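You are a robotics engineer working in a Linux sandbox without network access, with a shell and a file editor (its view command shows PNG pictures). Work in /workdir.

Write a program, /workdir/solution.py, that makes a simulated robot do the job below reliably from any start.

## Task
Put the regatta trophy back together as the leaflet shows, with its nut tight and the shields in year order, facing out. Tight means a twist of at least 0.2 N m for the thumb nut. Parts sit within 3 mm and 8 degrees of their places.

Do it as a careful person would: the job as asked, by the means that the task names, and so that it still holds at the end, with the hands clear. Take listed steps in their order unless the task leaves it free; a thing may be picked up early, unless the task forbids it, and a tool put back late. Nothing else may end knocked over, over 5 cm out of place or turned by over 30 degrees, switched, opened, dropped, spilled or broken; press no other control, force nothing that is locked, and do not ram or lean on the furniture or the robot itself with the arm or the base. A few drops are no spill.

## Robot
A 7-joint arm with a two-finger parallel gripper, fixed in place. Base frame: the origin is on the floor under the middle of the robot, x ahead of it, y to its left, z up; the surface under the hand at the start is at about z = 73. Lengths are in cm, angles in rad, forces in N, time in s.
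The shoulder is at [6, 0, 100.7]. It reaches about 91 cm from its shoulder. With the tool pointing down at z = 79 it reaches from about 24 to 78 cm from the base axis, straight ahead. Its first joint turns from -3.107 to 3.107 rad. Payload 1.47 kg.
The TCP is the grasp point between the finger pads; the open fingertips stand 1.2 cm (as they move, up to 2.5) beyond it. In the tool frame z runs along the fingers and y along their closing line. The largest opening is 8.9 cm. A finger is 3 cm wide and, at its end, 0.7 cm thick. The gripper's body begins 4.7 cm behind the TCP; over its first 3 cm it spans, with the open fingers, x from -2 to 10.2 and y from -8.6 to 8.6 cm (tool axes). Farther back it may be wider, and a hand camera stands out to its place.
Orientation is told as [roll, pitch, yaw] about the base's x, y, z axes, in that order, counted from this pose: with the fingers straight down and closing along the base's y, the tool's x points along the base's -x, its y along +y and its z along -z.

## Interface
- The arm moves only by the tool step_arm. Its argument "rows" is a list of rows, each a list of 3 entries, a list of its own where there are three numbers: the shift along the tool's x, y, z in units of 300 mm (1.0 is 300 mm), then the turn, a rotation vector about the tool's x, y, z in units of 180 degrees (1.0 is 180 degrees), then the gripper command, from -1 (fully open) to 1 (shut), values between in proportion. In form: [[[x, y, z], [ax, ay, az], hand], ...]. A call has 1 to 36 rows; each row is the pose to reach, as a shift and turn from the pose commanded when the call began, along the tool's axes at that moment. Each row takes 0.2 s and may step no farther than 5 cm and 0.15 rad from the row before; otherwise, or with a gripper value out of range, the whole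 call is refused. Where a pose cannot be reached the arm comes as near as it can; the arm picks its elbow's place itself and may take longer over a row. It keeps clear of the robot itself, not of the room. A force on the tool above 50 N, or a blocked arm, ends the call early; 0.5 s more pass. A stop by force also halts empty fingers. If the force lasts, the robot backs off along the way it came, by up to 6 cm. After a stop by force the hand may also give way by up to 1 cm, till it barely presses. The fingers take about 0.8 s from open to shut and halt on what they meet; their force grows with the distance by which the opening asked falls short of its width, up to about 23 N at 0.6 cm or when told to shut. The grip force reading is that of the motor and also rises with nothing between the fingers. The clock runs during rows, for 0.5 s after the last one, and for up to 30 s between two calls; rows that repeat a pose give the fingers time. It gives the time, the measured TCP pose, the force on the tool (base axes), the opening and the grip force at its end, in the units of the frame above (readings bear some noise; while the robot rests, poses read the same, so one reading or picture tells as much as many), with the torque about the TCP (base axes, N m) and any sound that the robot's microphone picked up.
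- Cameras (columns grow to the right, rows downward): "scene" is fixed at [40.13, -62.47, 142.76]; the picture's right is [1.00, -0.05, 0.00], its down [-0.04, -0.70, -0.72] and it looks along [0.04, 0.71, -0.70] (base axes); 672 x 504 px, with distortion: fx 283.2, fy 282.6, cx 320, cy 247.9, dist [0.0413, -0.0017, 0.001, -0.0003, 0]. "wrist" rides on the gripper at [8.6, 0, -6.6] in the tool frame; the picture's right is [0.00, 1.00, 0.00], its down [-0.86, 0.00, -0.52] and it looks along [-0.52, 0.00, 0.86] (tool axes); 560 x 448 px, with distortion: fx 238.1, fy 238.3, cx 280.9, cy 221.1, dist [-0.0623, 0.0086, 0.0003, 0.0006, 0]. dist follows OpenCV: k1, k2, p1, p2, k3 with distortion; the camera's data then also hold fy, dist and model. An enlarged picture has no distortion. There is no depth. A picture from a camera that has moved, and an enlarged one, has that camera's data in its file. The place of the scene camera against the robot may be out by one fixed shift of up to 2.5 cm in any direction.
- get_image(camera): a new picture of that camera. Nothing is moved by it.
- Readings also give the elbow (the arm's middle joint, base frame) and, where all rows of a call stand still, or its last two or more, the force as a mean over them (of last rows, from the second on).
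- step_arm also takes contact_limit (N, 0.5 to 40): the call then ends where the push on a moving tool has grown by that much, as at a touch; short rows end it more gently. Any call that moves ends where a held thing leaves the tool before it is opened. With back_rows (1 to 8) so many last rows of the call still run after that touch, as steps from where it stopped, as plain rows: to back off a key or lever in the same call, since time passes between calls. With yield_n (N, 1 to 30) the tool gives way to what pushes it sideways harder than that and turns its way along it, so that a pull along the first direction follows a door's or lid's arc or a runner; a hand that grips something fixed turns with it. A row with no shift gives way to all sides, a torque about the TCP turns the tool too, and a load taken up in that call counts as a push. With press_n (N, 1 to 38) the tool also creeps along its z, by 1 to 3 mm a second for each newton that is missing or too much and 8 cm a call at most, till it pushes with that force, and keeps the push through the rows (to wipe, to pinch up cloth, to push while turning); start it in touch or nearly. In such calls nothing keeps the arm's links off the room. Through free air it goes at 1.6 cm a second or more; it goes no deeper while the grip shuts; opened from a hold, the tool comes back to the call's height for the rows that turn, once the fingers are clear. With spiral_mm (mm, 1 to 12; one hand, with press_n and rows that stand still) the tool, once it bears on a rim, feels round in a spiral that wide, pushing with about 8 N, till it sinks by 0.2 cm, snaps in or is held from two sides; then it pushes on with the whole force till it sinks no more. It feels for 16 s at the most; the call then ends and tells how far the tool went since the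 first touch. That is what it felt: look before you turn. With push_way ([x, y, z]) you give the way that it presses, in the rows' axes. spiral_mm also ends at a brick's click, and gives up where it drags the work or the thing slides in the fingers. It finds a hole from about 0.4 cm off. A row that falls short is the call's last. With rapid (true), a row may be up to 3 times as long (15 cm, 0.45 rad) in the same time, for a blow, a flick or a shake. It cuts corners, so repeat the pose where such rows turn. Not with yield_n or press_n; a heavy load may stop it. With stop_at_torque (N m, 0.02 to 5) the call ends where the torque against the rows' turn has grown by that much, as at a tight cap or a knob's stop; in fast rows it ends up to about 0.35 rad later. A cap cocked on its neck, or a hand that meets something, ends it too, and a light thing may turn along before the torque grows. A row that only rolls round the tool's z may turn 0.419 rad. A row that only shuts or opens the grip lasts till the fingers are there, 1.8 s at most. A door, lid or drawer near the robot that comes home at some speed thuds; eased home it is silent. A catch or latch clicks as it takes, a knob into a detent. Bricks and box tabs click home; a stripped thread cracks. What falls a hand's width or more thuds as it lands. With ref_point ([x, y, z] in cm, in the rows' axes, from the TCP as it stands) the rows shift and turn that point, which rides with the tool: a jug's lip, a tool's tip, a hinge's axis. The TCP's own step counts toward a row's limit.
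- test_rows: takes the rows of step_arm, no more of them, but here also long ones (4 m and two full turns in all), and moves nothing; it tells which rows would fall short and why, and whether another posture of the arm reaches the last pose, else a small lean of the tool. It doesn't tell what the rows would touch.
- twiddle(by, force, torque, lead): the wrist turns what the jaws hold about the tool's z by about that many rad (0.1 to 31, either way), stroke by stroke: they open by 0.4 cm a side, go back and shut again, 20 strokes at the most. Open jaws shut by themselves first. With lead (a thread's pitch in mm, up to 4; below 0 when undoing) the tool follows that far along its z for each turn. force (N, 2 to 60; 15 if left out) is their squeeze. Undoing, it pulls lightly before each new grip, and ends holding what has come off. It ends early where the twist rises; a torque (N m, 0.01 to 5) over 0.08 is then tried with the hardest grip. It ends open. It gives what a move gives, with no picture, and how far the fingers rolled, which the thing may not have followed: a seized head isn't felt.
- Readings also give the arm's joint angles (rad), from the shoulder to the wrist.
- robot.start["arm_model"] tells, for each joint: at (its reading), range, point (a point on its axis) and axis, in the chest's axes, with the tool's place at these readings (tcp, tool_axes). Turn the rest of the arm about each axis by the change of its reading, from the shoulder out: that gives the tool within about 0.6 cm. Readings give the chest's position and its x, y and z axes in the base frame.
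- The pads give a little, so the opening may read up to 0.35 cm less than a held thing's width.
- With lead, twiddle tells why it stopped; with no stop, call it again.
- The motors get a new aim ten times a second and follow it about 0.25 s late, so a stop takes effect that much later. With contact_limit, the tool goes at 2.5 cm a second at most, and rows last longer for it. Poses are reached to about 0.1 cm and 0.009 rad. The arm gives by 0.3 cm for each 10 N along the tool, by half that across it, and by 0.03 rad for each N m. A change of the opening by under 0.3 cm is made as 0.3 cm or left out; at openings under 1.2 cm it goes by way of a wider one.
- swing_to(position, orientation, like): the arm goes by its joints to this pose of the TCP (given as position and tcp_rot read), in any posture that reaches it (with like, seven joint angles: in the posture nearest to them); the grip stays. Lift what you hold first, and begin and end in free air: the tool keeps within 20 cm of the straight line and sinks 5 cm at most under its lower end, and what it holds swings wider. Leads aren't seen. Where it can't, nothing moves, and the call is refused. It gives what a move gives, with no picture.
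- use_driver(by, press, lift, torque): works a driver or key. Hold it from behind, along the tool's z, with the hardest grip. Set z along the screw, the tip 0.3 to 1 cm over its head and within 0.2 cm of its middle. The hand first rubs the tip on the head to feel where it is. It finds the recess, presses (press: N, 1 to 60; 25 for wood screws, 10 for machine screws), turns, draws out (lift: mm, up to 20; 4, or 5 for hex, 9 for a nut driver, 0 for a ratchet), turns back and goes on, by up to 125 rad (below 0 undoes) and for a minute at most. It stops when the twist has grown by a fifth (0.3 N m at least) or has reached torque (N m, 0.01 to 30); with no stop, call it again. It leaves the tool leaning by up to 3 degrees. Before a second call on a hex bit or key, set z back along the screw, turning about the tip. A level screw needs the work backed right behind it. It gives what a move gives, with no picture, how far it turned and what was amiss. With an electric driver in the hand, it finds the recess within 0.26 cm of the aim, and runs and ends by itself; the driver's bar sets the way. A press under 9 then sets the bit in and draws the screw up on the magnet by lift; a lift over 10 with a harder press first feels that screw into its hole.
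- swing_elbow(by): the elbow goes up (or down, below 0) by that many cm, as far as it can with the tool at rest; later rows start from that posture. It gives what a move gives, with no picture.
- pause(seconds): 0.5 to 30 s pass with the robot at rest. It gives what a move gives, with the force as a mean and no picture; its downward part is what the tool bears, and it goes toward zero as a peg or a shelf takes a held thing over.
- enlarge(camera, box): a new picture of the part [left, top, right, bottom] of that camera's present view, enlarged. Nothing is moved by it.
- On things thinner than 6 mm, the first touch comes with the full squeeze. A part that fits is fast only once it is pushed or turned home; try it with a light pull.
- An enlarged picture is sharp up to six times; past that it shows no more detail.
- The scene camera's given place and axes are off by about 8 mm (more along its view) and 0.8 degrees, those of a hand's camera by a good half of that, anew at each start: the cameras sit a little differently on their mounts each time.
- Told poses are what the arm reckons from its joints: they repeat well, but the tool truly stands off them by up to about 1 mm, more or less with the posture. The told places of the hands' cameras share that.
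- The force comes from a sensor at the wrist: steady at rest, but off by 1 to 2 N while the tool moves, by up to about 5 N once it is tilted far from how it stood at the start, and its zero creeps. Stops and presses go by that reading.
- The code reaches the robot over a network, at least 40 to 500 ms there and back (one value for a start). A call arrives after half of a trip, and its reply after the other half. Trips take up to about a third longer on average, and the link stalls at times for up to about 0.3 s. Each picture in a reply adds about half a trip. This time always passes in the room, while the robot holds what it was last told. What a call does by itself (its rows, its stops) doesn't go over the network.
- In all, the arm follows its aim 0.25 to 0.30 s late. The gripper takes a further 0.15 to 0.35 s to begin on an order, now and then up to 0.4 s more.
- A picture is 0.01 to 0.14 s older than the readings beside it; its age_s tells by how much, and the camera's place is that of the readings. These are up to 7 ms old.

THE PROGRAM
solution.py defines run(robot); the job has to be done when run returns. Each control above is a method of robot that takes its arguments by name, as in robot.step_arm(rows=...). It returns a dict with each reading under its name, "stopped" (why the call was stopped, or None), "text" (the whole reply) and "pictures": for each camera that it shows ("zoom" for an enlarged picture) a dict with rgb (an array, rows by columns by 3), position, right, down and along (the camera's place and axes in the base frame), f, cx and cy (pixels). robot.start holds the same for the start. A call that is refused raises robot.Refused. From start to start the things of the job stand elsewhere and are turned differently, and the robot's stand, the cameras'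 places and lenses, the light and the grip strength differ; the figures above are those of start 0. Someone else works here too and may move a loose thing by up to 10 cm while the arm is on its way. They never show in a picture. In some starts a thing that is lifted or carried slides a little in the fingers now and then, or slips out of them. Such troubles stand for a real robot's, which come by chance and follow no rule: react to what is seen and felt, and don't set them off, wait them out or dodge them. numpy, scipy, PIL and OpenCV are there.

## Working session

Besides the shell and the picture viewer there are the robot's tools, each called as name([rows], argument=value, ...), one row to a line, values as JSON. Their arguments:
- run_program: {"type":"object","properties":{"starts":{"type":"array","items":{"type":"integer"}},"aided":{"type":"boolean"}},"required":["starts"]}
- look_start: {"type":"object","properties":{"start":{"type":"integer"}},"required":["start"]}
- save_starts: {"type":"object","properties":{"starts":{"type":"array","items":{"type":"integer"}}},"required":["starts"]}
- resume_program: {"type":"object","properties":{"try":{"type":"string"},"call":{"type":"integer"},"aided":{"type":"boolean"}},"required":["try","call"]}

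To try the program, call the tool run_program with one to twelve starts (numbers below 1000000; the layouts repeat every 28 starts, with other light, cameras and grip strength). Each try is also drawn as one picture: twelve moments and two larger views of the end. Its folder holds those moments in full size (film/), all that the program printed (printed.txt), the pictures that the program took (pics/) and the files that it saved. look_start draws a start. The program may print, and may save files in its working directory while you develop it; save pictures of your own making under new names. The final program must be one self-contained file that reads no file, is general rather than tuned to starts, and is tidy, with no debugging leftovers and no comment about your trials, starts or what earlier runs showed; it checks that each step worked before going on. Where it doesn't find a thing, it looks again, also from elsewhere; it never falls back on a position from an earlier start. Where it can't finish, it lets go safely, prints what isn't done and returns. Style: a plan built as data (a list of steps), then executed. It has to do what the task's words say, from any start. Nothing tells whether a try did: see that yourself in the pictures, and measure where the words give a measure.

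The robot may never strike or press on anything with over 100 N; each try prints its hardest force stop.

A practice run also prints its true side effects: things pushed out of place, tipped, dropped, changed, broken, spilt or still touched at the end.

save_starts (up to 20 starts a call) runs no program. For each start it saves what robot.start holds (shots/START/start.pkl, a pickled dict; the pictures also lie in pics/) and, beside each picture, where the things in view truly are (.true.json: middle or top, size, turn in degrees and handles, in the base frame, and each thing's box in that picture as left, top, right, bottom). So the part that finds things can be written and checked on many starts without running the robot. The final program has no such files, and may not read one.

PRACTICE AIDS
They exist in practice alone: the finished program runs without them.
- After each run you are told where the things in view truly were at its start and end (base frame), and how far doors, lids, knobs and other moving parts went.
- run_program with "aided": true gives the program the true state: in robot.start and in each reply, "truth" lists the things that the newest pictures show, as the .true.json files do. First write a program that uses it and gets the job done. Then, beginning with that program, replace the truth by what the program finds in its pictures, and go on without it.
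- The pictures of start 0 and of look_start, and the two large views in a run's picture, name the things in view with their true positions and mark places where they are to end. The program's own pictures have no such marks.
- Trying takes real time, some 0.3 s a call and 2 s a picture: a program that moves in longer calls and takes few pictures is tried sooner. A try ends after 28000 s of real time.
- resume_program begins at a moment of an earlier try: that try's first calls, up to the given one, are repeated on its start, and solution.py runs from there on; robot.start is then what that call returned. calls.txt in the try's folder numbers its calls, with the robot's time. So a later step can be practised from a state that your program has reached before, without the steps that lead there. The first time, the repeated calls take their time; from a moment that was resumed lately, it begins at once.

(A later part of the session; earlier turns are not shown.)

```bash
cd /workdir && cat src/a_head.py src/d_parts.py
```

```text
"""Puts the regatta trophy back together, step by step as its leaflet shows.

Lengths are in cm, angles in rad, forces in N.  A pose is a 4 x 4 matrix.
"""
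from collections import namedtuple
from contextlib import suppress
from functools import lru_cache
from itertools import cycle, product

import cv2
import numpy as np
from scipy.optimize import linear_sum_assignment
from scipy.signal import detrend
from scipy.spatial import ConvexHull
from scipy.spatial.transform import Rotation

TABLE = 73.0
UP = np.array([0.0, 0.0, 1.0])


class Trouble(Exception):
    """Something did not go as planned."""


class Refusal(Trouble):
    """The robot would not do what it was told."""


class Defeat(Exception):
    """The job cannot be finished."""


class Missing(Trouble):
    """A thing is not where it was believed to be."""

    def __init__(self, thing, news="is not where it was"):
        super().__init__(f"the {thing.name} {news}")
        self.thing = thing


# ---------------------------------------------------------------- poses

def pose(position=(0, 0, 0), turn=(0, 0, 0)):
    """The pose with this position and this rotation vector."""
    T = np.eye(4)
    T[:3, :3] = cv2.Rodrigues(np.array(turn, float))[0]
    T[:3, 3] = position
    return T


def upright(x=0.0, y=0.0, z=0.0, yaw=0.0):
    return pose((x, y, z), (0, 0, yaw))


def inverse(T):
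    out = np.eye(4)
    out[:3, :3] = T[:3, :3].T
    out[:3, 3] = -T[:3, :3].T @ T[:3, 3]
    return out


def apply(T, points):
    return np.asarray(points, float) @ T[:3, :3].T + T[:3, 3]


def turn_of(T):
    return Rotation.from_matrix(T[:3, :3]).as_rotvec()


def yaw_of(T):
    return float(np.arctan2(-T[0, 1], T[1, 1]))


def raised(T, height):
    return pose((0, 0, height)) @ T


def slid(T, goal):
    """A pose, slid and turned on level ground to where another is."""
    out = upright(yaw=yaw_of(goal @ inverse(T))) @ T
    out[:2, 3] = goal[:2, 3]
    return out


def wrap(angle):
    return (angle + np.pi) % (2 * np.pi) - np.pi


def unit(v):
    return v / np.maximum(np.linalg.norm(v, axis=-1, keepdims=True), 1e-12)


def highest(entries):
    """Of some tuples, the one that begins with the greatest number."""
    return max(entries, key=lambda entry: entry[0])


def gap_between(A, B):
    """Distance and angle from one pose to another."""
    D = inverse(A) @ B
    return float(np.linalg.norm(D[:3, 3])), float(np.linalg.norm(turn_of(D)))


DOWNWARD = pose(turn=(0, np.pi, 0))


def tool_pose(position, yaw, lean=0.0):
    """The tool pointing down; a lean above 0 lifts the side that bears the camera."""
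    return upright(*position, yaw) @ pose(turn=(0, lean, 0)) @ DOWNWARD


class Frame:
    """A pose within a parent frame.  A fit moves `local` about the expected pose, `home`."""

    def __init__(self, local=np.eye(4), parent=None):
        self.put(local, parent)

    def put(self, local, parent=None):
        self.local, self.home, self.parent = local, local, parent

    @property
    def pose(self):
        return self.local if self.parent is None else self.parent.pose @ self.local

    @property
    def chain(self):
        return [self] + ([] if self.parent is None else self.parent.chain)


# ---------------------------------------------------------------- the hand

def fingertips(width):
    """How far the fingertips stand beyond the TCP at this opening."""
    return float(np.sqrt(5.5 ** 2 - (width / 2 - 0.9) ** 2) - 3.0)


@lru_cache(maxsize=None)
def fingers(width):
    inner, tip = width / 2, fingertips(width)
    pad = plate([(-1.3, tip), (1.3, tip), (1.6, tip - 0.3), (1.6, tip - 3.9), (-1.6, tip - 3.9),
                 (-1.6, tip - 0.3)], 0.35) + (0, inner + 0.35, 0)
    back = box(0.85, (inner + 0.7, inner + 1.35), (tip - 4.0, tip - 1.0))
    link = np.vstack([box(1.3, (inner + 0.4, inner + 1.6), (tip - 4.9, tip - 3.9)),
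                      box(1.3, (1.4, 2.8), (-6.5, -6.0))])
    knuckle = np.vstack([box(0.7, (inner + 0.9, inner + 1.6), (tip - 4.9, tip - 3.9)),
                         box(0.7, (inner + 1.6, min(inner + 5.2, 8.6)), (tip - 8.2, tip - 5.7))])
    return Shape([solid * (1, side, 1) for solid in (pad, back, link, knuckle) for side in (1, -1)],
                 spacing=0.4)


GRIPPER = Shape([np.vstack([oblong(0, 0, 2.1, 4.8, -4.7), oblong(0, 0, 2.5, 5.1, -7.0),
                            oblong(0, 0, 3.7, 4.3, -15.5)]),
                 turned((4.0, -15.5), (4.8, -26.0), count=12),
                 box((-5.5, -3.2), 1.7, (-12.4, -8.1)),
                 box(1.0, 5.5, (-17.5, -15.5)),
                 plate([(7.2, -7.5), (9.6, -6.1), (11.3, -8.9), (8.9, -10.3)], 1.4),
                 plate([(3.3, -12.0), (3.9, -12.9), (8.6, -9.4), (8.0, -8.5)], 0.6)], spacing=0.6)

# A grip is the tool's pose in a thing's frame and the width there.  Its slack tells how far the
# thing is likely to be off in the fingers, along and about the tool's three axes.
Grip = namedtuple("Grip", "tool width cost slack")
BY_FACES = (0.06, 0.02, 0.06, 0.005, 0.008, 0.008)
BY_SIDES = (0.08, 0.04, 0.08, 0.01, 0.015, 0.015)
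BY_EDGES = (0.2, 0.2, 0.2, 0.04, 0.04, 0.04)
LEANS = np.radians((0, 15, 25, 35, 45, -15, -33))
OVER = np.radians((-35, 45, 55))  # leans of the grips that turn a thing over by a right angle
THIN = 1.2  # a part that is narrower than this between the fingers shows the camera only its edge


def pinch(x, y, low, width, yaw, lean, setback=0.0):
    """The tool's pose with the pads' middle over x, y and their lowest point at `low`.

    The setback moves the pads toward the side that the hand leans to.
    """
    height = low + 1.6 * np.cos(lean) + 1.6 * abs(np.sin(lean)) - 0.12 * abs(np.sin(2 * lean))
    pads = tool_pose((np.sign(lean) * setback, 0, height), 0, lean)
    return upright(x, y, 0, yaw) @ pads @ pose((0, 0, 1.6 - fingertips(width)))


def pinches(x, low, width, yaws=(0, np.pi), cost=0.0, leans=LEANS):
    return [Grip(pinch(x, 0, low, width, yaw, lean), width, cost, BY_FACES if width < THIN else BY_SIDES)
            for yaw in yaws for lean in leans]


# ---------------------------------------------------------------- the things

# A sort of thing.  Its origin is where it bears on what carries it, and its rests are the poses in
# which it can lie on level ground.  A round one is the same however it is turned about its z.  The
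# sag is how it tips under its own weight within the play of a slot.
Kind = namedtuple("Kind", "shape rests grips round sag", defaults=((np.eye(4),), (), False, np.eye(4)))


def ring(profile, hole, low):
    top, radius = profile[-1][1], max(radius for radius, _ in profile)
    shape = Shape([turned(*profile)], [(circle(hole, top, 24), UP), (circle(hole, 0, 24), -UP)], spacing=0.15)
    rests = [np.eye(4), pose((-top / 2, 0, radius), (0, np.pi / 2, 0))]
    if len(profile) > 2:
        rests.append(pose((0, 0, top), (np.pi, 0, 0)))
    over = [Grip(inverse(rest) @ pinch(0, 0, 0.15, 2 * radius, 0, lean, max(2.4 - radius, 0)),
                 2 * radius, 0.8, BY_SIDES) for rest in rests[::2] for lean in OVER]
    return Kind(shape, rests, pinches(0, low, 2 * radius, [0]) + over, True)


def flat(shape, grips, heights, others, sag=0.0):
    """A part that stands in a slot, or lies on either side.

    Lying, it is taken by its edges: across it at one of the heights, to be stood up, or along one
    of the other lines (a height on its axis and an angle), to be laid down elsewhere.
    """
    hull = ConvexHull(shape.vertices)
    sides = np.diff(shape.vertices[hull.simplices], axis=1)
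    areas = np.linalg.norm(np.cross(sides[:, 0], sides[:, 1]), axis=1)
    holds = [(height, np.pi * (lean < 0), lean) for height in heights for lean in OVER]
    holds += [(height, angle + yaw, lean) for height, angle in others for yaw in (0, np.pi) for lean in (0, 0.45)]
    rests, grips = [], list(grips)
    for side in (1, -1):
        *normal, offset = hull.equations[np.argmax(areas * (side * hull.equations[:, 1] > 0.9))]
        up = -np.array(normal)
        ahead = unit(UP - up[2] * up)
        rest = pose((0, 0, -offset))
        rest[:3, :3] = ahead, np.cross(up, ahead), up
        rests.append(rest)
        for height, yaw, lean in holds:
            place = (*apply(rest, (0, 0, height))[:2], 0.06)
            setback = 1.45 * (abs(np.sin(lean)) - np.cos(lean))
            x, y, z = apply(inverse(pinch(*place, 0.0, yaw, lean, setback)) @ rest, shape.points).T
            between = y[(np.abs(x) < 1.5) & (z < fingertips(0.0))]
            width, middle = round(np.ptp(between), 1), (between.max() + between.min()) / 2
            tool = pinch(*place, width, yaw, lean, setback) @ pose((0, middle, 0))
            grips.append(Grip(inverse(rest) @ tool, width, 1.0 + 0.1 * (height != heights[0]), BY_EDGES))
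    return Kind(shape, rests, grips, sag=pose(turn=(0, sag, 0)))


def rod(start, end, radius):
    """A round bar between two points of the x-z plane."""
    (x, z), (far_x, far_z) = start, end
    lie = pose((x, 0, z), (0, np.arctan2(far_x - x, far_z - z), 0))
    return apply(lie, turned((radius, 0), (radius, np.hypot(far_x - x, far_z - z)), count=20))


def tab(half_width, depth):
    return np.vstack([box(half_width, 0.2, (0.15 - depth, 0)), oblong(0, 0, half_width, 0.1, -depth)])


DECK = np.array([(x, side * y, 2.6) for side in (1, -1) for x, y in
                 ((-10.9, 0), (-8.8, 1.23), (-6.05, 2.12), (-2.5, 2.63), (1.55, 2.79), (5.5, 2.59), (9.25, 2.07))])
KEEL = DECK * (0.84, 0.675, 0) + (0.43, 0, 0)
SHEET = pose((0, -9.6, 0), (np.arctan2(26.5, 15.1), 0, 0))  # the leaflet's printed face

PLINTH = Kind(Shape([np.vstack([oblong(0, 0, 11.8, 6.3, 0), oblong(0, 0, 11.2, 5.7, 3.4)]),
                     np.vstack([box(0.39, 0.39, (3.4, 13.0)), oblong(0, 0, 0.29, 0.29, 13.25)]) + (0, 0.7, 0),
                     turned((0.3, 13.25), (0.3, 14.35), (0.2, 14.5), count=20) + (0, 0.7, 0)],
                    [(oblong(4.2 * i, -4.5, 1.24, 0.36, 3.4), UP) for i in range(-2, 3)], spacing=0.2))
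STRIP = Kind(Shape([box(14.0, 2.5, (0, 2.0))]))
BLOCK = Kind(Shape([box(10.5, 4.5, (0, 4.4))]))
LEAFLET = Kind(Shape([apply(SHEET, box(21.0, (0, 30.5), (-0.1, 0)))],
                     [(apply(SHEET, oblong(12.6, 4.75, 6.5, 3.4, 0)), SHEET[:3, 2])], spacing=0.5))
FURNITURE = Kind(Shape([box((-70, 130), (4.0, 30), (18.0, 23.5)),  # in the leaflet's frame: window sill,
                        box((12, 42), (5.5, 24), (23, 64)),  # the cup on it,
                        box((-130, 130), (21, 30), (0, 64))], spacing=2.0))  # wall
CLUTTER = Kind(Shape([box((-130, -44), (-18.5, 21), (0, 7.5)),  # likewise, all the room that till boxes may take,
                      box((-130, -54), (-11, 21), (0, 15)),  # their aerials,
                      box((-130, -58), (0, 21), (0, 45)),  # their notice,
                      box((56, 130), (-45, 21), (0, 17))], spacing=2.0))  # and bottles
TIER = ring([(2.9, 0), (2.9, 1.2), (2.6, 1.8)], 0.62, 0.1)
BELL = ring([(2.3, 0), (2.3, 0.9), (1.4, 1.6)], 0.62, 0.05)
COLUMN = ring([(1.3, 0), (1.3, 2.6)], 0.62, 1.1)
DISC = ring([(1.7, 0), (2.5, 0.4), (2.5, 1.2)], 0.62, 0.3)
NUT = ring([(0.8, 0), (1.35, 0.4), (1.35, 1.4)], 0.33, 0.35)
HULL = Kind(Shape([np.vstack([DECK, KEEL])],
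                  [(oblong(x, 0, half_x, half_y, 2.6), UP) for x, half_x, half_y in
                   ((-6.0, 0.85, 0.26), (-2.9, 0.76, 0.26), (0, 0.48, 0.48), (7.6, 0.85, 0.26))], spacing=0.15),
            grips=pinches(0.6, 0.8, 5.5))
SHIELD = flat(Shape([plate([(-1.1, 0), (1.1, 0), (1.7, 1.0), (1.7, 3.2), (-1.7, 3.2), (-1.7, 1.0)], 0.19),
                     tab(1.1, 1.2)], spacing=0.12),
              pinches(0, 1.0, 0.4), (2.6, 1.9), [(2.1, 0), (1.0, np.pi / 2)])
RUDDER = flat(Shape([box(1.05, 0.48, (0, 1.57)), rod((-1.05, 0.92), (-3.6, 1.19), 0.18), tab(0.8, 4.0)],
                    spacing=0.12),
              pinches(0, 0.3, 1.0), (1.19,), [(1.19, 0), (-2.2, 0), (-1.2, np.pi / 2)])
MAINSAIL = flat(Shape([box(0.89, 0.38, (0, 0.38)), turned((0.29, 0.38), (0.29, 13.45), (0.1, 13.7), count=20),
                       rod((0.29, 2.2), (8.15, 2.2), 0.17), tab(0.7, 2.2),
                       plate([(0.29, 2.36), (7.86, 2.36), (5.05, 8.02), (0.84, 13.03), (0.29, 13.03)], 0.145)],
                      spacing=0.15),
                pinches(2.2, 7.3, 0.3, leans=LEANS[:1]) + pinches(2.8, 7.3, 0.3, leans=LEANS[1:]),
                (6.5, 2.3), [(6.5, 0), (-1.7, 0)], sag=0.033)
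JIB = flat(Shape([box(0.97, 0.38, (0, 0.38)), tab(0.8, 2.2),
                  plate([(-0.85, 0.38), (0.85, 0.38), (1.9, 1.3), (1.9, 10.05), (-4.0, 1.3)], 0.15)], spacing=0.15),
           pinches(0.4, 7.3, 0.3) + pinches(0, 5.0, 0.3, cost=0.05), (1.45, 4.0), [(1.45, 0), (-1.7, 0)])
PILLAR = Kind(Shape([turned((8.0, -30.0), (8.0, 10.0), count=12)], spacing=3.0))  # the arm's own, up to its shoulder

# A hue is the log of red and of blue over green.
ENAMELS = {"red shield": (1.15, -0.45), "white shield": (0.18, -0.18), "blue shield": (0.0, 0.45),
           "yellow shield": (0.38, -1.9), "green shield": (-0.3, -0.85)}
HUES = ENAMELS | {"round tier": (0.1, -0.1), "bell foot": (0.1, -0.15), "column": (-0.15, 0.55),
                  "sea disc": (-1.1, -0.1), "thumb nut": (0.33, -0.95)}
STRIP_SLOTS = [upright(5.6 * i, 0, 2.0) for i in range(-2, 3)]
RIG = {"rudder": (RUDDER, upright(1.42, -3.05, 4.4)),  # what stands in the block, and in which slot
       "mainsail": (MAINSAIL, upright(-8.15, 2.9, 4.4)), "jib": (JIB, upright(7.95, 2.95, 4.4))}
LOOSE = {"plinth": PLINTH, "leaflet": LEAFLET, "block": BLOCK, "strip": STRIP, "hull": HULL, "sea disc": DISC,
         "round tier": TIER, "bell foot": BELL, "column": COLUMN, "thumb nut": NUT}
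HALF_TURN = upright(yaw=np.pi)


class Thing(Frame):
    """One thing in the room, where it is believed to be."""

    def __init__(self, name, kind, local=np.eye(4), parent=None):
        super().__init__(local, parent)
        self.name, self.kind, self.shape, self.hue = name, kind, kind.shape, HUES.get(name)

    @property
    def corners(self):
        return apply(self.pose, self.shape.vertices)

    @property
    def middle(self):
        return apply(self.pose, self.shape.middle)

    @property
    def standing(self):
        return self.pose[2, 2] > 0.9

    @property
    def held(self):
        return not isinstance(self.chain[-1], Thing)
```

```bash
cd /workdir && cat src/f_motion.py src/g_sight.py
```

```text
# ---------------------------------------------------------------- moving

Stance = namedtuple("Stance", "tool rise angles cost")  # the angles are those with the tool raised by `rise`


def opening(width):
    """How wide the jaws open for a part of this width."""
    return min(width + (1.4 if width < THIN else 1.0), 8.9)


def awkwardness(T):
    """How far a tool pose is from pointing straight down, in the ways that matter."""
    if T[2, 2] > -0.45 or abs(T[2, 1]) > 0.37:
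        return np.inf
    return float(np.arccos(min(-T[2, 2], 1.0)) + 0.1 * (T[2, 0] < -0.1))


class Arm:
    """Moves the hand among the things whose places are known."""

    def __init__(self, robot):
        self.robot, self.linkage = robot, Linkage(robot.start)
        self.hand, self.bias, self.jaws = Frame(), np.eye(4), -1.0
        self.things = []
        self.bounds = [Thing("pillar", PILLAR, pose(self.linkage.shoulder))]
        self.refused, self.leeway = [], 0.0
        self.load, self.load_width = None, 0.0
        self.note(robot.start)

    def note(self, reading):
        T = pose(reading["position"])
        T[:3, :3] = Rotation.from_euler("xyz", reading["tcp_rot"]).as_matrix()
        self.told = T @ DOWNWARD
        self.hand.put(self.told @ self.bias)
        self.reading, self.angles = reading, np.array(reading["joint angles"])
        self.width = round(max(reading["width"], 0.0), 1)

    def align(self, T):
        """Takes the hand to be at this pose, where the arm reckons a slightly different one."""
        self.bias = inverse(self.told) @ T
        self.hand.put(T)

    def call(self, control, **arguments):
        """Works one of the robot's controls.  Gives the reason if it was stopped."""
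        try:
            self.note(getattr(self.robot, control)(**arguments))
        except self.robot.Refused as refusal:
            raise Refusal(f"refused: {refusal}") from None
        stopped = self.reading["stopped"]
        if self.load and ("left the tool" in (stopped or "") or self.reading["width"] < self.load_width / 2):
            part, self.load = self.load, None
            part.put(part.pose)
            raise Missing(part, "has slipped out of the fingers")
        return stopped

    def move(self, T, step=3.0, **options):
        """Goes straight to a pose.  Gives the reason if it is stopped on the way."""
        while True:
            D = inverse(self.hand.pose) @ T
            shift, turn = D[:3, 3], turn_of(D)
            count = int(max(np.linalg.norm(shift) / step, np.linalg.norm(turn) / 0.1)) + 1
            parts = [min(k / count, 1.0) for k in range(1, count + 2)][:36]
            rows = [[list(part * shift / 30), list(part * turn / np.pi), self.jaws] for part in parts]
            stopped = self.call("step_arm", rows=rows, **options)
            if stopped or parts[-1] == 1.0 or gap_between(self.hand.pose, T)[0] > np.linalg.norm(shift) - 0.5:
                return stopped

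    def reach(self, T, step=3.0, **options):
        """Goes straight to a pose, through what should be free air."""
        stopped = self.move(T, step, **options)
        if not stopped and gap_between(self.hand.pose, T)[0] > 0.3:
            stopped = self.move(T, step, **options)
        if stopped or gap_between(self.hand.pose, T)[0] > 0.6:
            raise Trouble(f"the hand did not get there: {stopped}")

    def rise(self, height, step=3.0):
        self.move(raised(self.hand.pose, height), step)

    def set_jaws(self, width):
        self.jaws = float(np.clip(1 - (width - 0.07) / 4.44, -1, 1))
        self.call("step_arm", rows=[[[0, 0, 0], [0, 0, 0], self.jaws]] * 3)

    def cargo(self):
        """The held thing and its pose in the tool's frame; or None."""
        return self.load and (self.load, inverse(self.hand.pose) @ self.load.pose)

    def clearance(self, T, width, cargo=None, angles=None, skip=None, most=3.0):
        """The least gap between the room's things and the arm with its tool at T.

        Round a part that is skipped, the hand may feel its way into the clutter's room by the leeway.
        """
        leeway = self.leeway if skip else 0.0
        bodies = [(GRIPPER, T, 0.5), (fingers(round(width, 1)), T, 0.0)]
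        if cargo:
            skip = cargo[0]
            bodies.append((skip.shape, T @ cargo[1], 0.0))
        standing = [(thing.shape, thing.pose, leeway * (thing.kind is CLUTTER))
                    for thing in self.bounds + self.things if thing is not skip and thing is not self.load]
        for shape, A, spare in bodies:
            most = min(most, underside(shape, A) - TABLE - spare + 0.3)
            for other, B, give in standing:
                most = distance_between(shape, A, other, B, most + spare - give) - spare + give
        if angles is not None:
            elbow, wrist = self.linkage.forward(angles)[1][[3, 5]]
            links = np.vstack([np.linspace(elbow, wrist, 10), np.linspace(wrist, apply(T, -24.7 * UP), 3)])
            most = min(most, links[:, 2].min() - TABLE - 7.0)
            for other, B, _ in standing[1:]:
                most = other.distance(apply(inverse(B), links), most + 7.0) - 7.0
        return most

    def posture(self, T, rise, width, skip=None):
        """The best stance in which the arm gets to T and to `rise` above it; or None."""
        options = []
        for swivel in (0.0, 0.4, -0.4, 0.8, -0.8, 1.15, -1.15):
            low = self.linkage.solve(T, swivel)
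            high = None if low is None else self.linkage.solve(raised(T, rise), swivel, low)
            ease = min(self.linkage.ease(low), self.linkage.ease(high))
            if ease > 0.1 and abs(high[6] - low[6]) < 1 and high[5] * low[5] > 0 \
                    and all(np.abs(high - other).max() > 0.15 for other in self.refused) \
                    and self.clearance(T, width, None, low, skip, 1.0) > 0.1:
                cost = 3 * max(0.3 - ease, 0) + 0.5 * abs(swivel) + 0.02 * abs(high[6]) + 0.3 * (high[5] < 0)
                options.append(Stance(T, rise, high, cost))
            if options and ease > 0.3:
                break
        return min(options, key=lambda option: option.cost, default=None)

    def stance(self, T, width, cargo, least=0.2):
        """How the hand can come straight down on T, and go up again, with and without a part; or None."""
        part, hold = cargo
        if awkwardness(T) == np.inf:
            return None
        gap = self.clearance(T, width, skip=part, most=1.0)
        if gap < least or all(self.linkage.solve(T, swivel) is None for swivel in (0.0, 0.8)):
            return None
        over = apply(T @ hold, part.shape.vertices)[:, 2].max() - underside(fingers(round(width, 1)), T)
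        hovers = []
        for rise in np.arange(1.5, 25, 1.5):
            gap = min(gap, self.clearance(raised(T, rise), width, skip=part, most=1.0))
            if gap < least:
                break
            room = self.clearance(raised(T, rise), width, cargo, most=2.0) if rise > max(over + 1.5, 4.0) else 0
            if room > 0.6:
                hovers.append((rise, awkwardness(T) + 2 * max(0.45 - gap, 0) + 0.5 * (room < 1.3)))
            if room > 1.3:
                break
        for rise, cost in reversed(hovers):
            found = self.posture(T, rise, width, part)
            if found:
                return found._replace(cost=found.cost + cost)
        return None

    def cheapest(self, options, width, cargo, least):
        """Of options (cost, tool pose, label), the cheapest with a stance: its cost, stance and label."""
        best = np.inf, None, None
        for cost, T, label in sorted(options, key=lambda option: option[0] + awkwardness(option[1])):
            if cost + awkwardness(T) >= best[0] - 0.03:
                break
            stance = self.stance(T, width, cargo, least)
            if stance and cost + stance.cost < best[0]:
                best = cost + stance.cost, stance, label
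        return best

    def retreat(self):
        """Goes straight up till the hand and its load are clear of all that is known."""
        if self.jaws == 1 and not self.load:
            self.set_jaws(opening(self.load_width))
        for height in np.arange(0, 22, 2.0):
            if self.clearance(raised(self.hand.pose, height), self.width, self.cargo()) > 1.5:
                break
        self.rise(height + 1.0, 1.0)

    def aloft(self, angles, height):
        """A posture over the given one with hand and load that high above the table; or None."""
        T = self.linkage.forward(angles)[0]
        bodies = [(GRIPPER, T), (fingers(self.width), T)]
        if self.load:
            bodies.append((self.load.shape, T @ self.cargo()[1]))
        lowest = min(underside(*body) for body in bodies)
        if lowest >= TABLE + height:
            return angles
        inward = np.r_[unit(self.linkage.shoulder[:2] - T[:2, 3]), 0]
        for pull in (0, 4, -4, 8, -8, 12, 18):
            above = pose(pull * inward) @ raised(T, TABLE + height - lowest)
            found = self.linkage.solve(above, angles[2], angles)
            if found is not None:
                found[6] = np.clip(angles[6] + wrap(found[6] - angles[6]), -2.9, 2.9)
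            if self.linkage.ease(found) > 0.1:
                return found
        return None

    def route(self, goal):
        """Postures that lead to the goal with room to spare on the way; a load is kept low."""
        def room(angles):
            return self.clearance(self.linkage.forward(angles)[0], self.width, self.cargo(), angles)

        def legs(postures, length):
            for a, b in zip(postures, postures[1:]):
                count = int(np.ceil((np.abs(b - a) * (1, 1, 1, 1, 0.5, 0.5, 0.25)).max() / length))
                yield from np.linspace(a, b, count + 1)[1:]

        needed = 0.8 * min(room(self.angles), room(goal)) - 0.1
        nearby = gap_between(self.hand.pose, self.linkage.forward(goal)[0])[0] < 8
        for height in (0,) * nearby + (7, 11) * bool(self.load) + (17, 22, 27, 32, 37):
            postures = [self.angles, self.aloft(self.angles, height), self.aloft(goal, height), goal]
            if all(angles is not None for angles in postures) \
                    and all(room(angles) >= needed for angles in legs(postures, 0.03)):
                return list(legs(postures, 0.7))
        raise Trouble("no free way for the arm")

    def swing(self, angles, T):
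        """Goes to a posture, with the tool at T; in short, wary moves where the robot will not swing."""
        turn = Rotation.from_matrix((T @ DOWNWARD)[:3, :3]).as_euler("xyz")
        try:
            stopped = self.call("swing_to", position=list(T[:3, 3]), orientation=list(turn), like=list(angles))
        except Refusal:
            for between in np.linspace(self.angles, angles, 6)[1:-1]:
                self.reach(self.linkage.forward(between)[0], contact_limit=12)
            stopped = self.move(T, contact_limit=12)
        if stopped:
            raise Trouble(stopped)

    def travel(self, stance):
        """Goes through free air to the raised pose of a stance."""
        goal = raised(stance.tool, stance.rise)
        try:
            for angles in self.route(stance.angles)[:-1]:
                self.swing(angles, self.linkage.forward(angles)[0])
            self.swing(stance.angles, goal)
            self.reach(goal)
        except Missing:
            raise
        except Trouble:
            self.refused.append(stance.angles)
            raise

# ---------------------------------------------------------------- seeing

# Slacks: how far a pose is likely to be off, along and about its three axes.
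STILL = (0.1, 0.1, 0.04, 0.002, 0.002, 0.006)  # a thing on the table that has not stirred
STANDING = (0.6, 0.6, 0.04, 0.002, 0.002, 0.06)  # one that may have
FALLEN = (0.6, 0.6, 0.2, 0.06, 0.06, 0.1)  # a part that has come down by itself
SEATED = (0.06, 0.06, 0.03, 0.04, 0.03, 0.03)  # a part in its seat
EDGE_ON = (0.06, 0.06, 0.03, 0.04, 0.002, 0.03)  # the same, where the camera cannot see it tip
LET_GO = (0.1, 0.1, 0.3, 0.06, 0.05, 0.04)  # a part that has just been let go in its seat
ASIDE = (0.1, 0.3, 0.1, 0.002, 0.002, 0.002)  # the fingers, as the camera sees them
WOBBLE = (0.04, 0.04, 0.04, 0.001, 0.001, 0.001)  # a told camera pose
MOUNTING = (0.8, 0.8, 0.8, 0.01, 0.01, 0.01)  # the camera on its bracket
ROUGH = (1.2, 0.9, 0.6, 0.4, 0.3, 0.2)  # how far edges are sought, round by round
COARSE = (0.6, 0.4, 0.25, 0.15, 0.08, 0.05, 0.05)
FINE = (0.15, 0.08, 0.05, 0.05)
SEEN, SURE = 0.52, 0.65  # the least support for a thing that is expected, and for one that is not
SWEEPS = (55, 1), (42, -1), (62, -1), (48, 1)  # the radius of a sweep, and the side that the camera is on
SIDELONG = (0, -0.4), (0, -0.2), (np.pi, 0.9), (0.5, -0.4), (-0.5, -0.4), (np.pi, 0.7), (0, 0)  # turns and leans
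LETTERED = 0.08  # the least ripple of log brightness across a year
ALL_ROUND = upright(30, 10, TABLE), (65, 90)  # the middle and the span of all that the arm reaches
WORKTOP = upright(-5, -15), (60, 36)  # the same for the table, in the leaflet's frame


def about(slack, T):
    """A slack that is given along the room's axes, along those of a pose."""
    return np.sqrt(np.square(np.reshape(slack, (2, 3))) @ np.square(T[:3, :3])).ravel()


class Eye:
    """The camera on the hand."""

    def __init__(self, arm):
        self.arm, self.mount = arm, Frame()
        self.lens = View(arm.robot.start["pictures"]["wrist"], self.mount)
        self.on_tool = inverse(arm.hand.pose) @ self.lens.local

    def look(self, points=None, margin=0.0):
        """A new picture; enlarged to these points and a margin round them, if they are given."""
        arm = self.arm
        if points is None:
            picture = arm.robot.get_image(camera="wrist")["pictures"]["wrist"]
        else:
            around = (points[:, None] + margin * np.vstack([np.eye(3), -np.eye(3)])).reshape(-1, 3)
            pixels = self.lens.project(around, arm.hand.pose @ self.on_tool @ self.mount.local)
            low, high = np.clip([pixels.min(0), pixels.max(0)], 0, self.lens.size)
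            half = self.lens.size * max(((high - low) / self.lens.size).max(), 0.2) / 2
            middle = np.clip((low + high) / 2, half, self.lens.size - half)
            corners = [int(value) for value in np.r_[middle - half, middle + half]]
            picture = arm.robot.enlarge(camera="wrist", box=corners)["pictures"]["zoom"]
        view = View(picture, self.mount, things=arm.things)
        arm.align(view.local @ inverse(self.on_tool))
        view.hand = [(fingers(arm.width), arm.hand.pose)]
        return view

    def centre(self):
        """Finds where the middle between the empty fingers lies for the camera."""
        arm = self.arm
        pads = Thing("pads", Kind(Shape(fingers(arm.width).corners[:2], spacing=0.15)), parent=arm.hand)
        view = self.look(pads.corners, 1.0)
        view.hand = view.things = ()
        fit([(view, pads)], {pads: ASIDE}, (0.3, 0.2, 0.15, 0.1) + FINE[1:])
        if view.support(pads) > 0.7:
            self.on_tool = pose((0, -pads.local[1, 3], 0)) @ self.on_tool
            arm.align(view.local @ inverse(self.on_tool))

    def go(self, T):
        """Takes the hand to a pose in free air, if the arm can get there."""
        arm = self.arm
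        stance = arm.posture(T, 0.0, arm.width)
        if not stance or arm.clearance(T, arm.width, arm.cargo(), stance.angles) < 2.5:
            return False
        try:
            arm.travel(stance)
        except Missing:
            raise
        except Trouble:
            return False
        return True

    def visit(self, point, distance, yaw, leans):
        """Takes the camera to where it sees the point from this distance, clear of the fingers."""
        for lean in leans:
            T = tool_pose((0, 0, 0), yaw, lean)
            T[:3, 3] = point - apply(T @ self.on_tool, distance * unit(np.array([0.0, -0.25, 1.0])))
            if self.go(T):
                return True
        return False

    def look_round(self, point, distance, points, margin, count=2):
        """Pictures of these points from above, with the camera on different sides."""
        views, heading = [], self.arm.linkage.bearing(point)
        for turn, lean in ((1.57, 0.1), (-1.57, 0.1), (0.6, 0.3), (-0.6, 0.3), (2.6, -0.2), (-2.6, -0.2)):
            if len(views) < count and any(self.visit(point, distance + extra, heading + turn, (lean, 0.45, -0.35))
                                          for extra in (0, 8)):
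                views.append(self.look(points, margin))
        return views

    def sweep(self, radius, side):
        """Pictures of all that lies before the robot, from high up."""
        arm, views = self.arm, []
        arm.rise(max(TABLE + 37 - arm.hand.pose[2, 3], 0))
        bearings = np.radians(np.arange(-50, 101, 25))
        if arm.linkage.bearing(arm.hand.pose[:3, 3]) > bearings.mean():
            bearings = bearings[::-1]
        for bearing in bearings:
            x, y = arm.linkage.shoulder[:2] + radius * np.array([np.cos(bearing), np.sin(bearing)])
            if self.go(tool_pose((x, y, TABLE + 40), bearing + side * 1.57, 0.3)):
                views.append(self.look())
        return views


class Scout:
    """Finds the things and keeps track of them."""

    def __init__(self, arm):
        self.arm, self.eye = arm, Eye(arm)
        self.things = {name: Thing(name, kind) for name, kind in LOOSE.items()}
        self.shields = [Thing(name, SHIELD, slot, self.things["strip"]) for name, slot in zip(ENAMELS, STRIP_SLOTS)]
        rig = [Thing(name, kind, slot @ kind.sag, self.things["block"]) for name, (kind, slot) in RIG.items()]
        self.things.update({thing.name: thing for thing in self.shields + rig})
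        self.calibrated, self.sweeps = False, cycle(SWEEPS)

    def group(self, thing):
        """This thing and what stands on it."""
        return [other for other in self.things.values() if thing in other.chain]

    def enter(self, thing, known=True):
        """Enters a thing, with what stands on it, among those that the arm minds; or strikes it out."""
        group = self.group(thing)
        self.arm.things[:] = [other for other in self.arm.things if other not in group] + (group if known else [])

    def refit(self, views, thing, reaches=COARSE, slack=None):
        """Fits a thing, and all that stands together with it, to the pictures."""
        root = thing.chain[-1]
        group, tries = self.group(root), []
        start = [other.local for other in group]
        loose = STANDING if root.standing and root.home[2, 3] < TABLE + 0.1 else FALLEN
        for freedom, rounds, favour in ((STILL, FINE, 0.03), (loose, reaches, 0.0)):
            for other, local in zip(group, start):
                other.local = local
            slacks = dict.fromkeys(group, SEATED) | {root: about(freedom, root.home)} | (slack or {})
            fit([(view, other) for view in views for other in group], slacks, rounds)
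            tries.append((support(views, group) + support(views, [thing]) + 2 * favour,
                          [other.local for other in group]))
        for other, local in zip(group, highest(tries)[1]):
            other.local = local
        root.home = slid(root.home, root.local)
        if thing.parent and support(views, [thing]) < 0.75:
            self.retilt(views, thing, slacks[thing])

    @staticmethod
    def retilt(views, part, slack):
        """Fits a part in its seat anew from several tilts, as it may lean any way there."""
        tries = [(support(views, [part]) + 0.03, part.local)]
        for tilt in circle(0.035, 0, 6):
            part.local = part.home @ pose(turn=tilt)
            fit([(view, part) for view in views], {part: slack}, FINE)
            tries.append((support(views, [part]), part.local))
        part.local = highest(tries)[1]

    def confirm(self, views, thing, reaches=COARSE, slack=None):
        """Refits a thing that has to be where it is believed to be, as has all that carries it."""
        root = thing.chain[-1]
        before = {other: (other.home, other.local) for other in self.group(root)}
        self.refit(views, thing, reaches, slack)
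        for other in dict.fromkeys([root, thing]):
            if support(views, self.group(other)) < SEEN:
                for member, (home, local) in before.items():
                    member.home, member.local = home, local
                raise Missing(other)

    def merit(self, views, thing):
        """How well the pictures bear a thing out, by its edges and colour, and how well it could be there."""
        merit = support(views, self.group(thing))
        if thing.kind.round:
            top = circle(0.95, thing.shape.vertices[:, 2].max() + 0.03, 16)
            hues = [hue for hue in (view.hue(thing, top) for view in views) if hue is not None]
            stray = min((np.linalg.norm(hue - thing.hue) for hue in hues), default=0.0)
            merit -= 0.5 * np.clip(stray - 0.35, 0, 0.6)
        if thing.parent:
            return merit + 0.05 - 0.5 * max(gap_between(thing.home, thing.local)[0] - 0.6, 0)
        points = apply(raised(thing.pose, 0.3), thing.shape.points[::4])
        gap = min((other.shape.distance(apply(inverse(other.pose), points), 1.0)
                   for other in self.arm.things if thing not in other.chain), default=1.0)
        return merit - 0.4 * (gap < -0.25)

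    def places(self, views, thing, ground, span, rests, floor=None):
        """Where a thing may be lying within a level area, by a quick look."""
        found = []
        for rest in rests:
            thing.put(rest)
            spins = not (thing.kind.round and abs(rest[2, 2]) > 0.9)
            found += [(T @ rest, None) for T in scan(views, self.group(thing), ground, span, spins,
                                                     3 if floor else 8, floor)]
        return found

    def rank(self, views, thing, places):
        """Fits a thing at each of these places.  Gives the merits and the fitted places, the best first."""
        mount, group, ranking = self.eye.mount, self.group(thing), []
        mounting = mount.local
        self.enter(thing)
        for local, parent in places:
            thing.put(local, parent)
            near = [view for view in views if view.shows(thing.corners, thing).mean() > 0.1]
            slack = {thing: LET_GO if parent else about((1.0, 1.0, 0.04, 0.002, 0.002, 0.1), local)}
            if not self.calibrated:
                mount.local, slack[mount] = mounting, MOUNTING
            fit([(view, other) for view in near for other in group], slack, ROUGH[2 * self.calibrated:])
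            fitted = thing.local if parent else slid(local, thing.local)
            ranking.append((self.merit(near, thing), fitted, parent, mount.local))
        ranking.sort(key=lambda entry: -entry[0])
        mount.local = ranking[0][3]
        return [entry[:3] for entry in ranking]

    def single_out(self, thing, ranking, least=SURE):
        """Looks closely at the likeliest places for a thing.  Tells whether it is at one of them."""
        for merit, *place in ranking[:3]:
            if merit < least - 0.2:
                break
            thing.put(*place)
            views = self.eye.look_round(thing.middle, 23 + thing.shape.radius, thing.corners, 4.0)
            rivals = [other for _, *other in ranking
                      if gap_between(Frame(*other).pose, thing.pose)[0] < thing.shape.radius + 2]
            thing.put(*self.rank(views, thing, rivals)[0][1:])
            self.refit(views, thing, slack={thing: LET_GO} if thing.parent else None)
            if self.merit(views, thing) > least:
                if thing.kind is SHIELD and not thing.standing:
                    self.read_shields(views, [thing])
                return True
        return False

    def find(self, views, thing, ground, span):
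        """Puts a thing at its likeliest place on the table.  Tells whether it is there."""
        ranking = self.rank(views, thing, self.places(views, thing, ground, span, [np.eye(4)]))
        best, T, _ = ranking[0]
        rival = max((merit for merit, other, _ in ranking if max(gap_between(T, other)) > 1), default=0.0)
        thing.put(T)
        if self.calibrated:
            found = best > max(0.7, rival + 0.2) or self.single_out(thing, ranking, SURE - 0.05)
        else:
            found = best > SEEN
        self.enter(thing, found)
        return found

    def searches(self, point):
        """Sets of pictures with the ground that they cover: round a point first, then of everything."""
        area = upright(*point[:2], TABLE)
        yield self.eye.look_round(area[:3, 3], 40, apply(area, circle(19, 0)), 1.0), area, (22, 22)
        for radius, side in SWEEPS[:3]:
            yield self.eye.sweep(radius, side), self.things["leaflet"].pose @ WORKTOP[0], WORKTOP[1]

    def seek(self, thing, hints=()):
        """Looks for a thing that is not where it was; hints are seats that it may have dropped into."""
        was, point = (thing.local, thing.parent), thing.middle
        tall = not thing.kind.grips
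        self.enter(thing, tall)
        for count, (views, ground, span) in enumerate(self.searches(point)):
            places = self.places(views, thing, ground, span, thing.kind.rests)
            for floor in () if tall else map(self.things.get, ("plinth", "strip", "block")):
                *half, top = floor.shape.corners[0].max(0)
                places += self.places(views, thing, raised(floor.pose, top), half, thing.kind.rests, floor)
            if self.single_out(thing, self.rank(views, thing, places + list(hints)), SURE - 0.03 * count):
                return
            thing.put(*was)
            self.enter(thing, tall)
        raise Defeat(f"the {thing.name} is nowhere to be seen")

    def calibrate(self):
        """Finds how the camera sits on its bracket, from pictures of the plinth from all sides."""
        plinth, mount, views = self.things["plinth"], self.eye.mount, []
        heading = self.arm.linkage.bearing(plinth.middle)
        for turn, lean in ((0.9, 0), (1.6, 0.5), (2.4, -0.1), (3.14, 0.6), (3.9, -0.1), (4.7, 0.5), (5.4, 0)):
            if self.eye.visit(apply(plinth.pose, (0, 0, 4)), 27, heading + turn, (lean, 0.2)):
                view, tries = self.eye.look(plinth.corners, 1.5), []
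                for x, y, _ in [(0, 0, 0), *circle(1.3, 0, 8)]:
                    view.local = pose((x, y, 0)) @ view.home
                    fit([(view, plinth)], {view: (1, 1, 1, 0.02, 0.02, 0.02)}, ROUGH + (0.1,))
                    tries.append((view.support(plinth), view.local))
                best, view.local = highest(tries)
                if best > SEEN:
                    views.append(view)
                slack = {mount: MOUNTING, plinth: (3, 3, 0.03, 0.001, 0.001, 0.1)} | dict.fromkeys(views, WOBBLE)
                fit([(view, plinth) for view in views], slack, (0.1, 0.1, 0.05))
        if len(views) < 4 or max(gap_between(view.home, view.local)[0] for view in views) > 0.25:
            raise Trouble("the pictures of the plinth do not agree")
        plinth.put(slid(plinth.home, plinth.local))
        self.calibrated = True

    @staticmethod
    def read_shields(views, shields):
        """Turns each shield so that its year is on its -y side, and tells them apart by their enamels.

        Gives the number of years that show.
        """
        faces = [[face for face in (view.face(shield) for view in views) if face] for shield in shields]
        if not all(faces):
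            return 0
        places, misfits, years = [], [], 0
        for shield, (ripple, side, hue) in zip(shields, map(highest, faces)):
            front = ripple > LETTERED
            places.append((shield.home @ (HALF_TURN if front == (side > 0) else np.eye(4)), shield.parent))
            misfits.append([np.square(hue - other.hue).sum() if front else 0.01 * (other is not shield)
                            for other in shields])
            years += front
        for i, j in zip(*linear_sum_assignment(misfits)):
            shields[j].put(*places[i])
        return years

    def read_row(self, base):
        """Reads the shields that stand in a row on a base.  Tells whether enough of their years have shown."""
        views, row = [], np.vstack([shield.corners for shield in self.shields])
        for first, side in product((0, 2, 4), (1.57, -1.57)):
            if any(self.eye.visit(row.mean(0), distance, yaw_of(base.pose) + side + turn, [lean])
                   for (turn, lean), distance in product(SIDELONG[first:], (26, 33))):
                views.append(self.eye.look(row, 2.5))
                self.confirm(views[-1:], base)
                if self.read_shields(views, self.shields) >= len(self.shields) - 1:
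                    return True
        return False

    def survey(self):
        """Looks for the things that are not yet known, in one sweep.  Tells whether all are known now."""
        arm, things = self.arm, self.things
        views = self.eye.sweep(*next(self.sweeps))
        if not self.calibrated:
            arm.things.clear()
            for name in ("plinth", "leaflet", "block"):
                if not self.find(views, things[name], *ALL_ROUND):
                    raise Trouble(f"the {name} is not in sight")
            arm.bounds[1:] = [Thing("furniture", kind, parent=things["leaflet"]) for kind in (FURNITURE, CLUTTER)]
            self.calibrate()
            for name in ("leaflet", "block"):
                self.refit(views, things[name], ROUGH)
        ground, span = things["leaflet"].pose @ WORKTOP[0], WORKTOP[1]
        return all([things[name] in arm.things or self.find(views, things[name], ground, span) for name in LOOSE])
```

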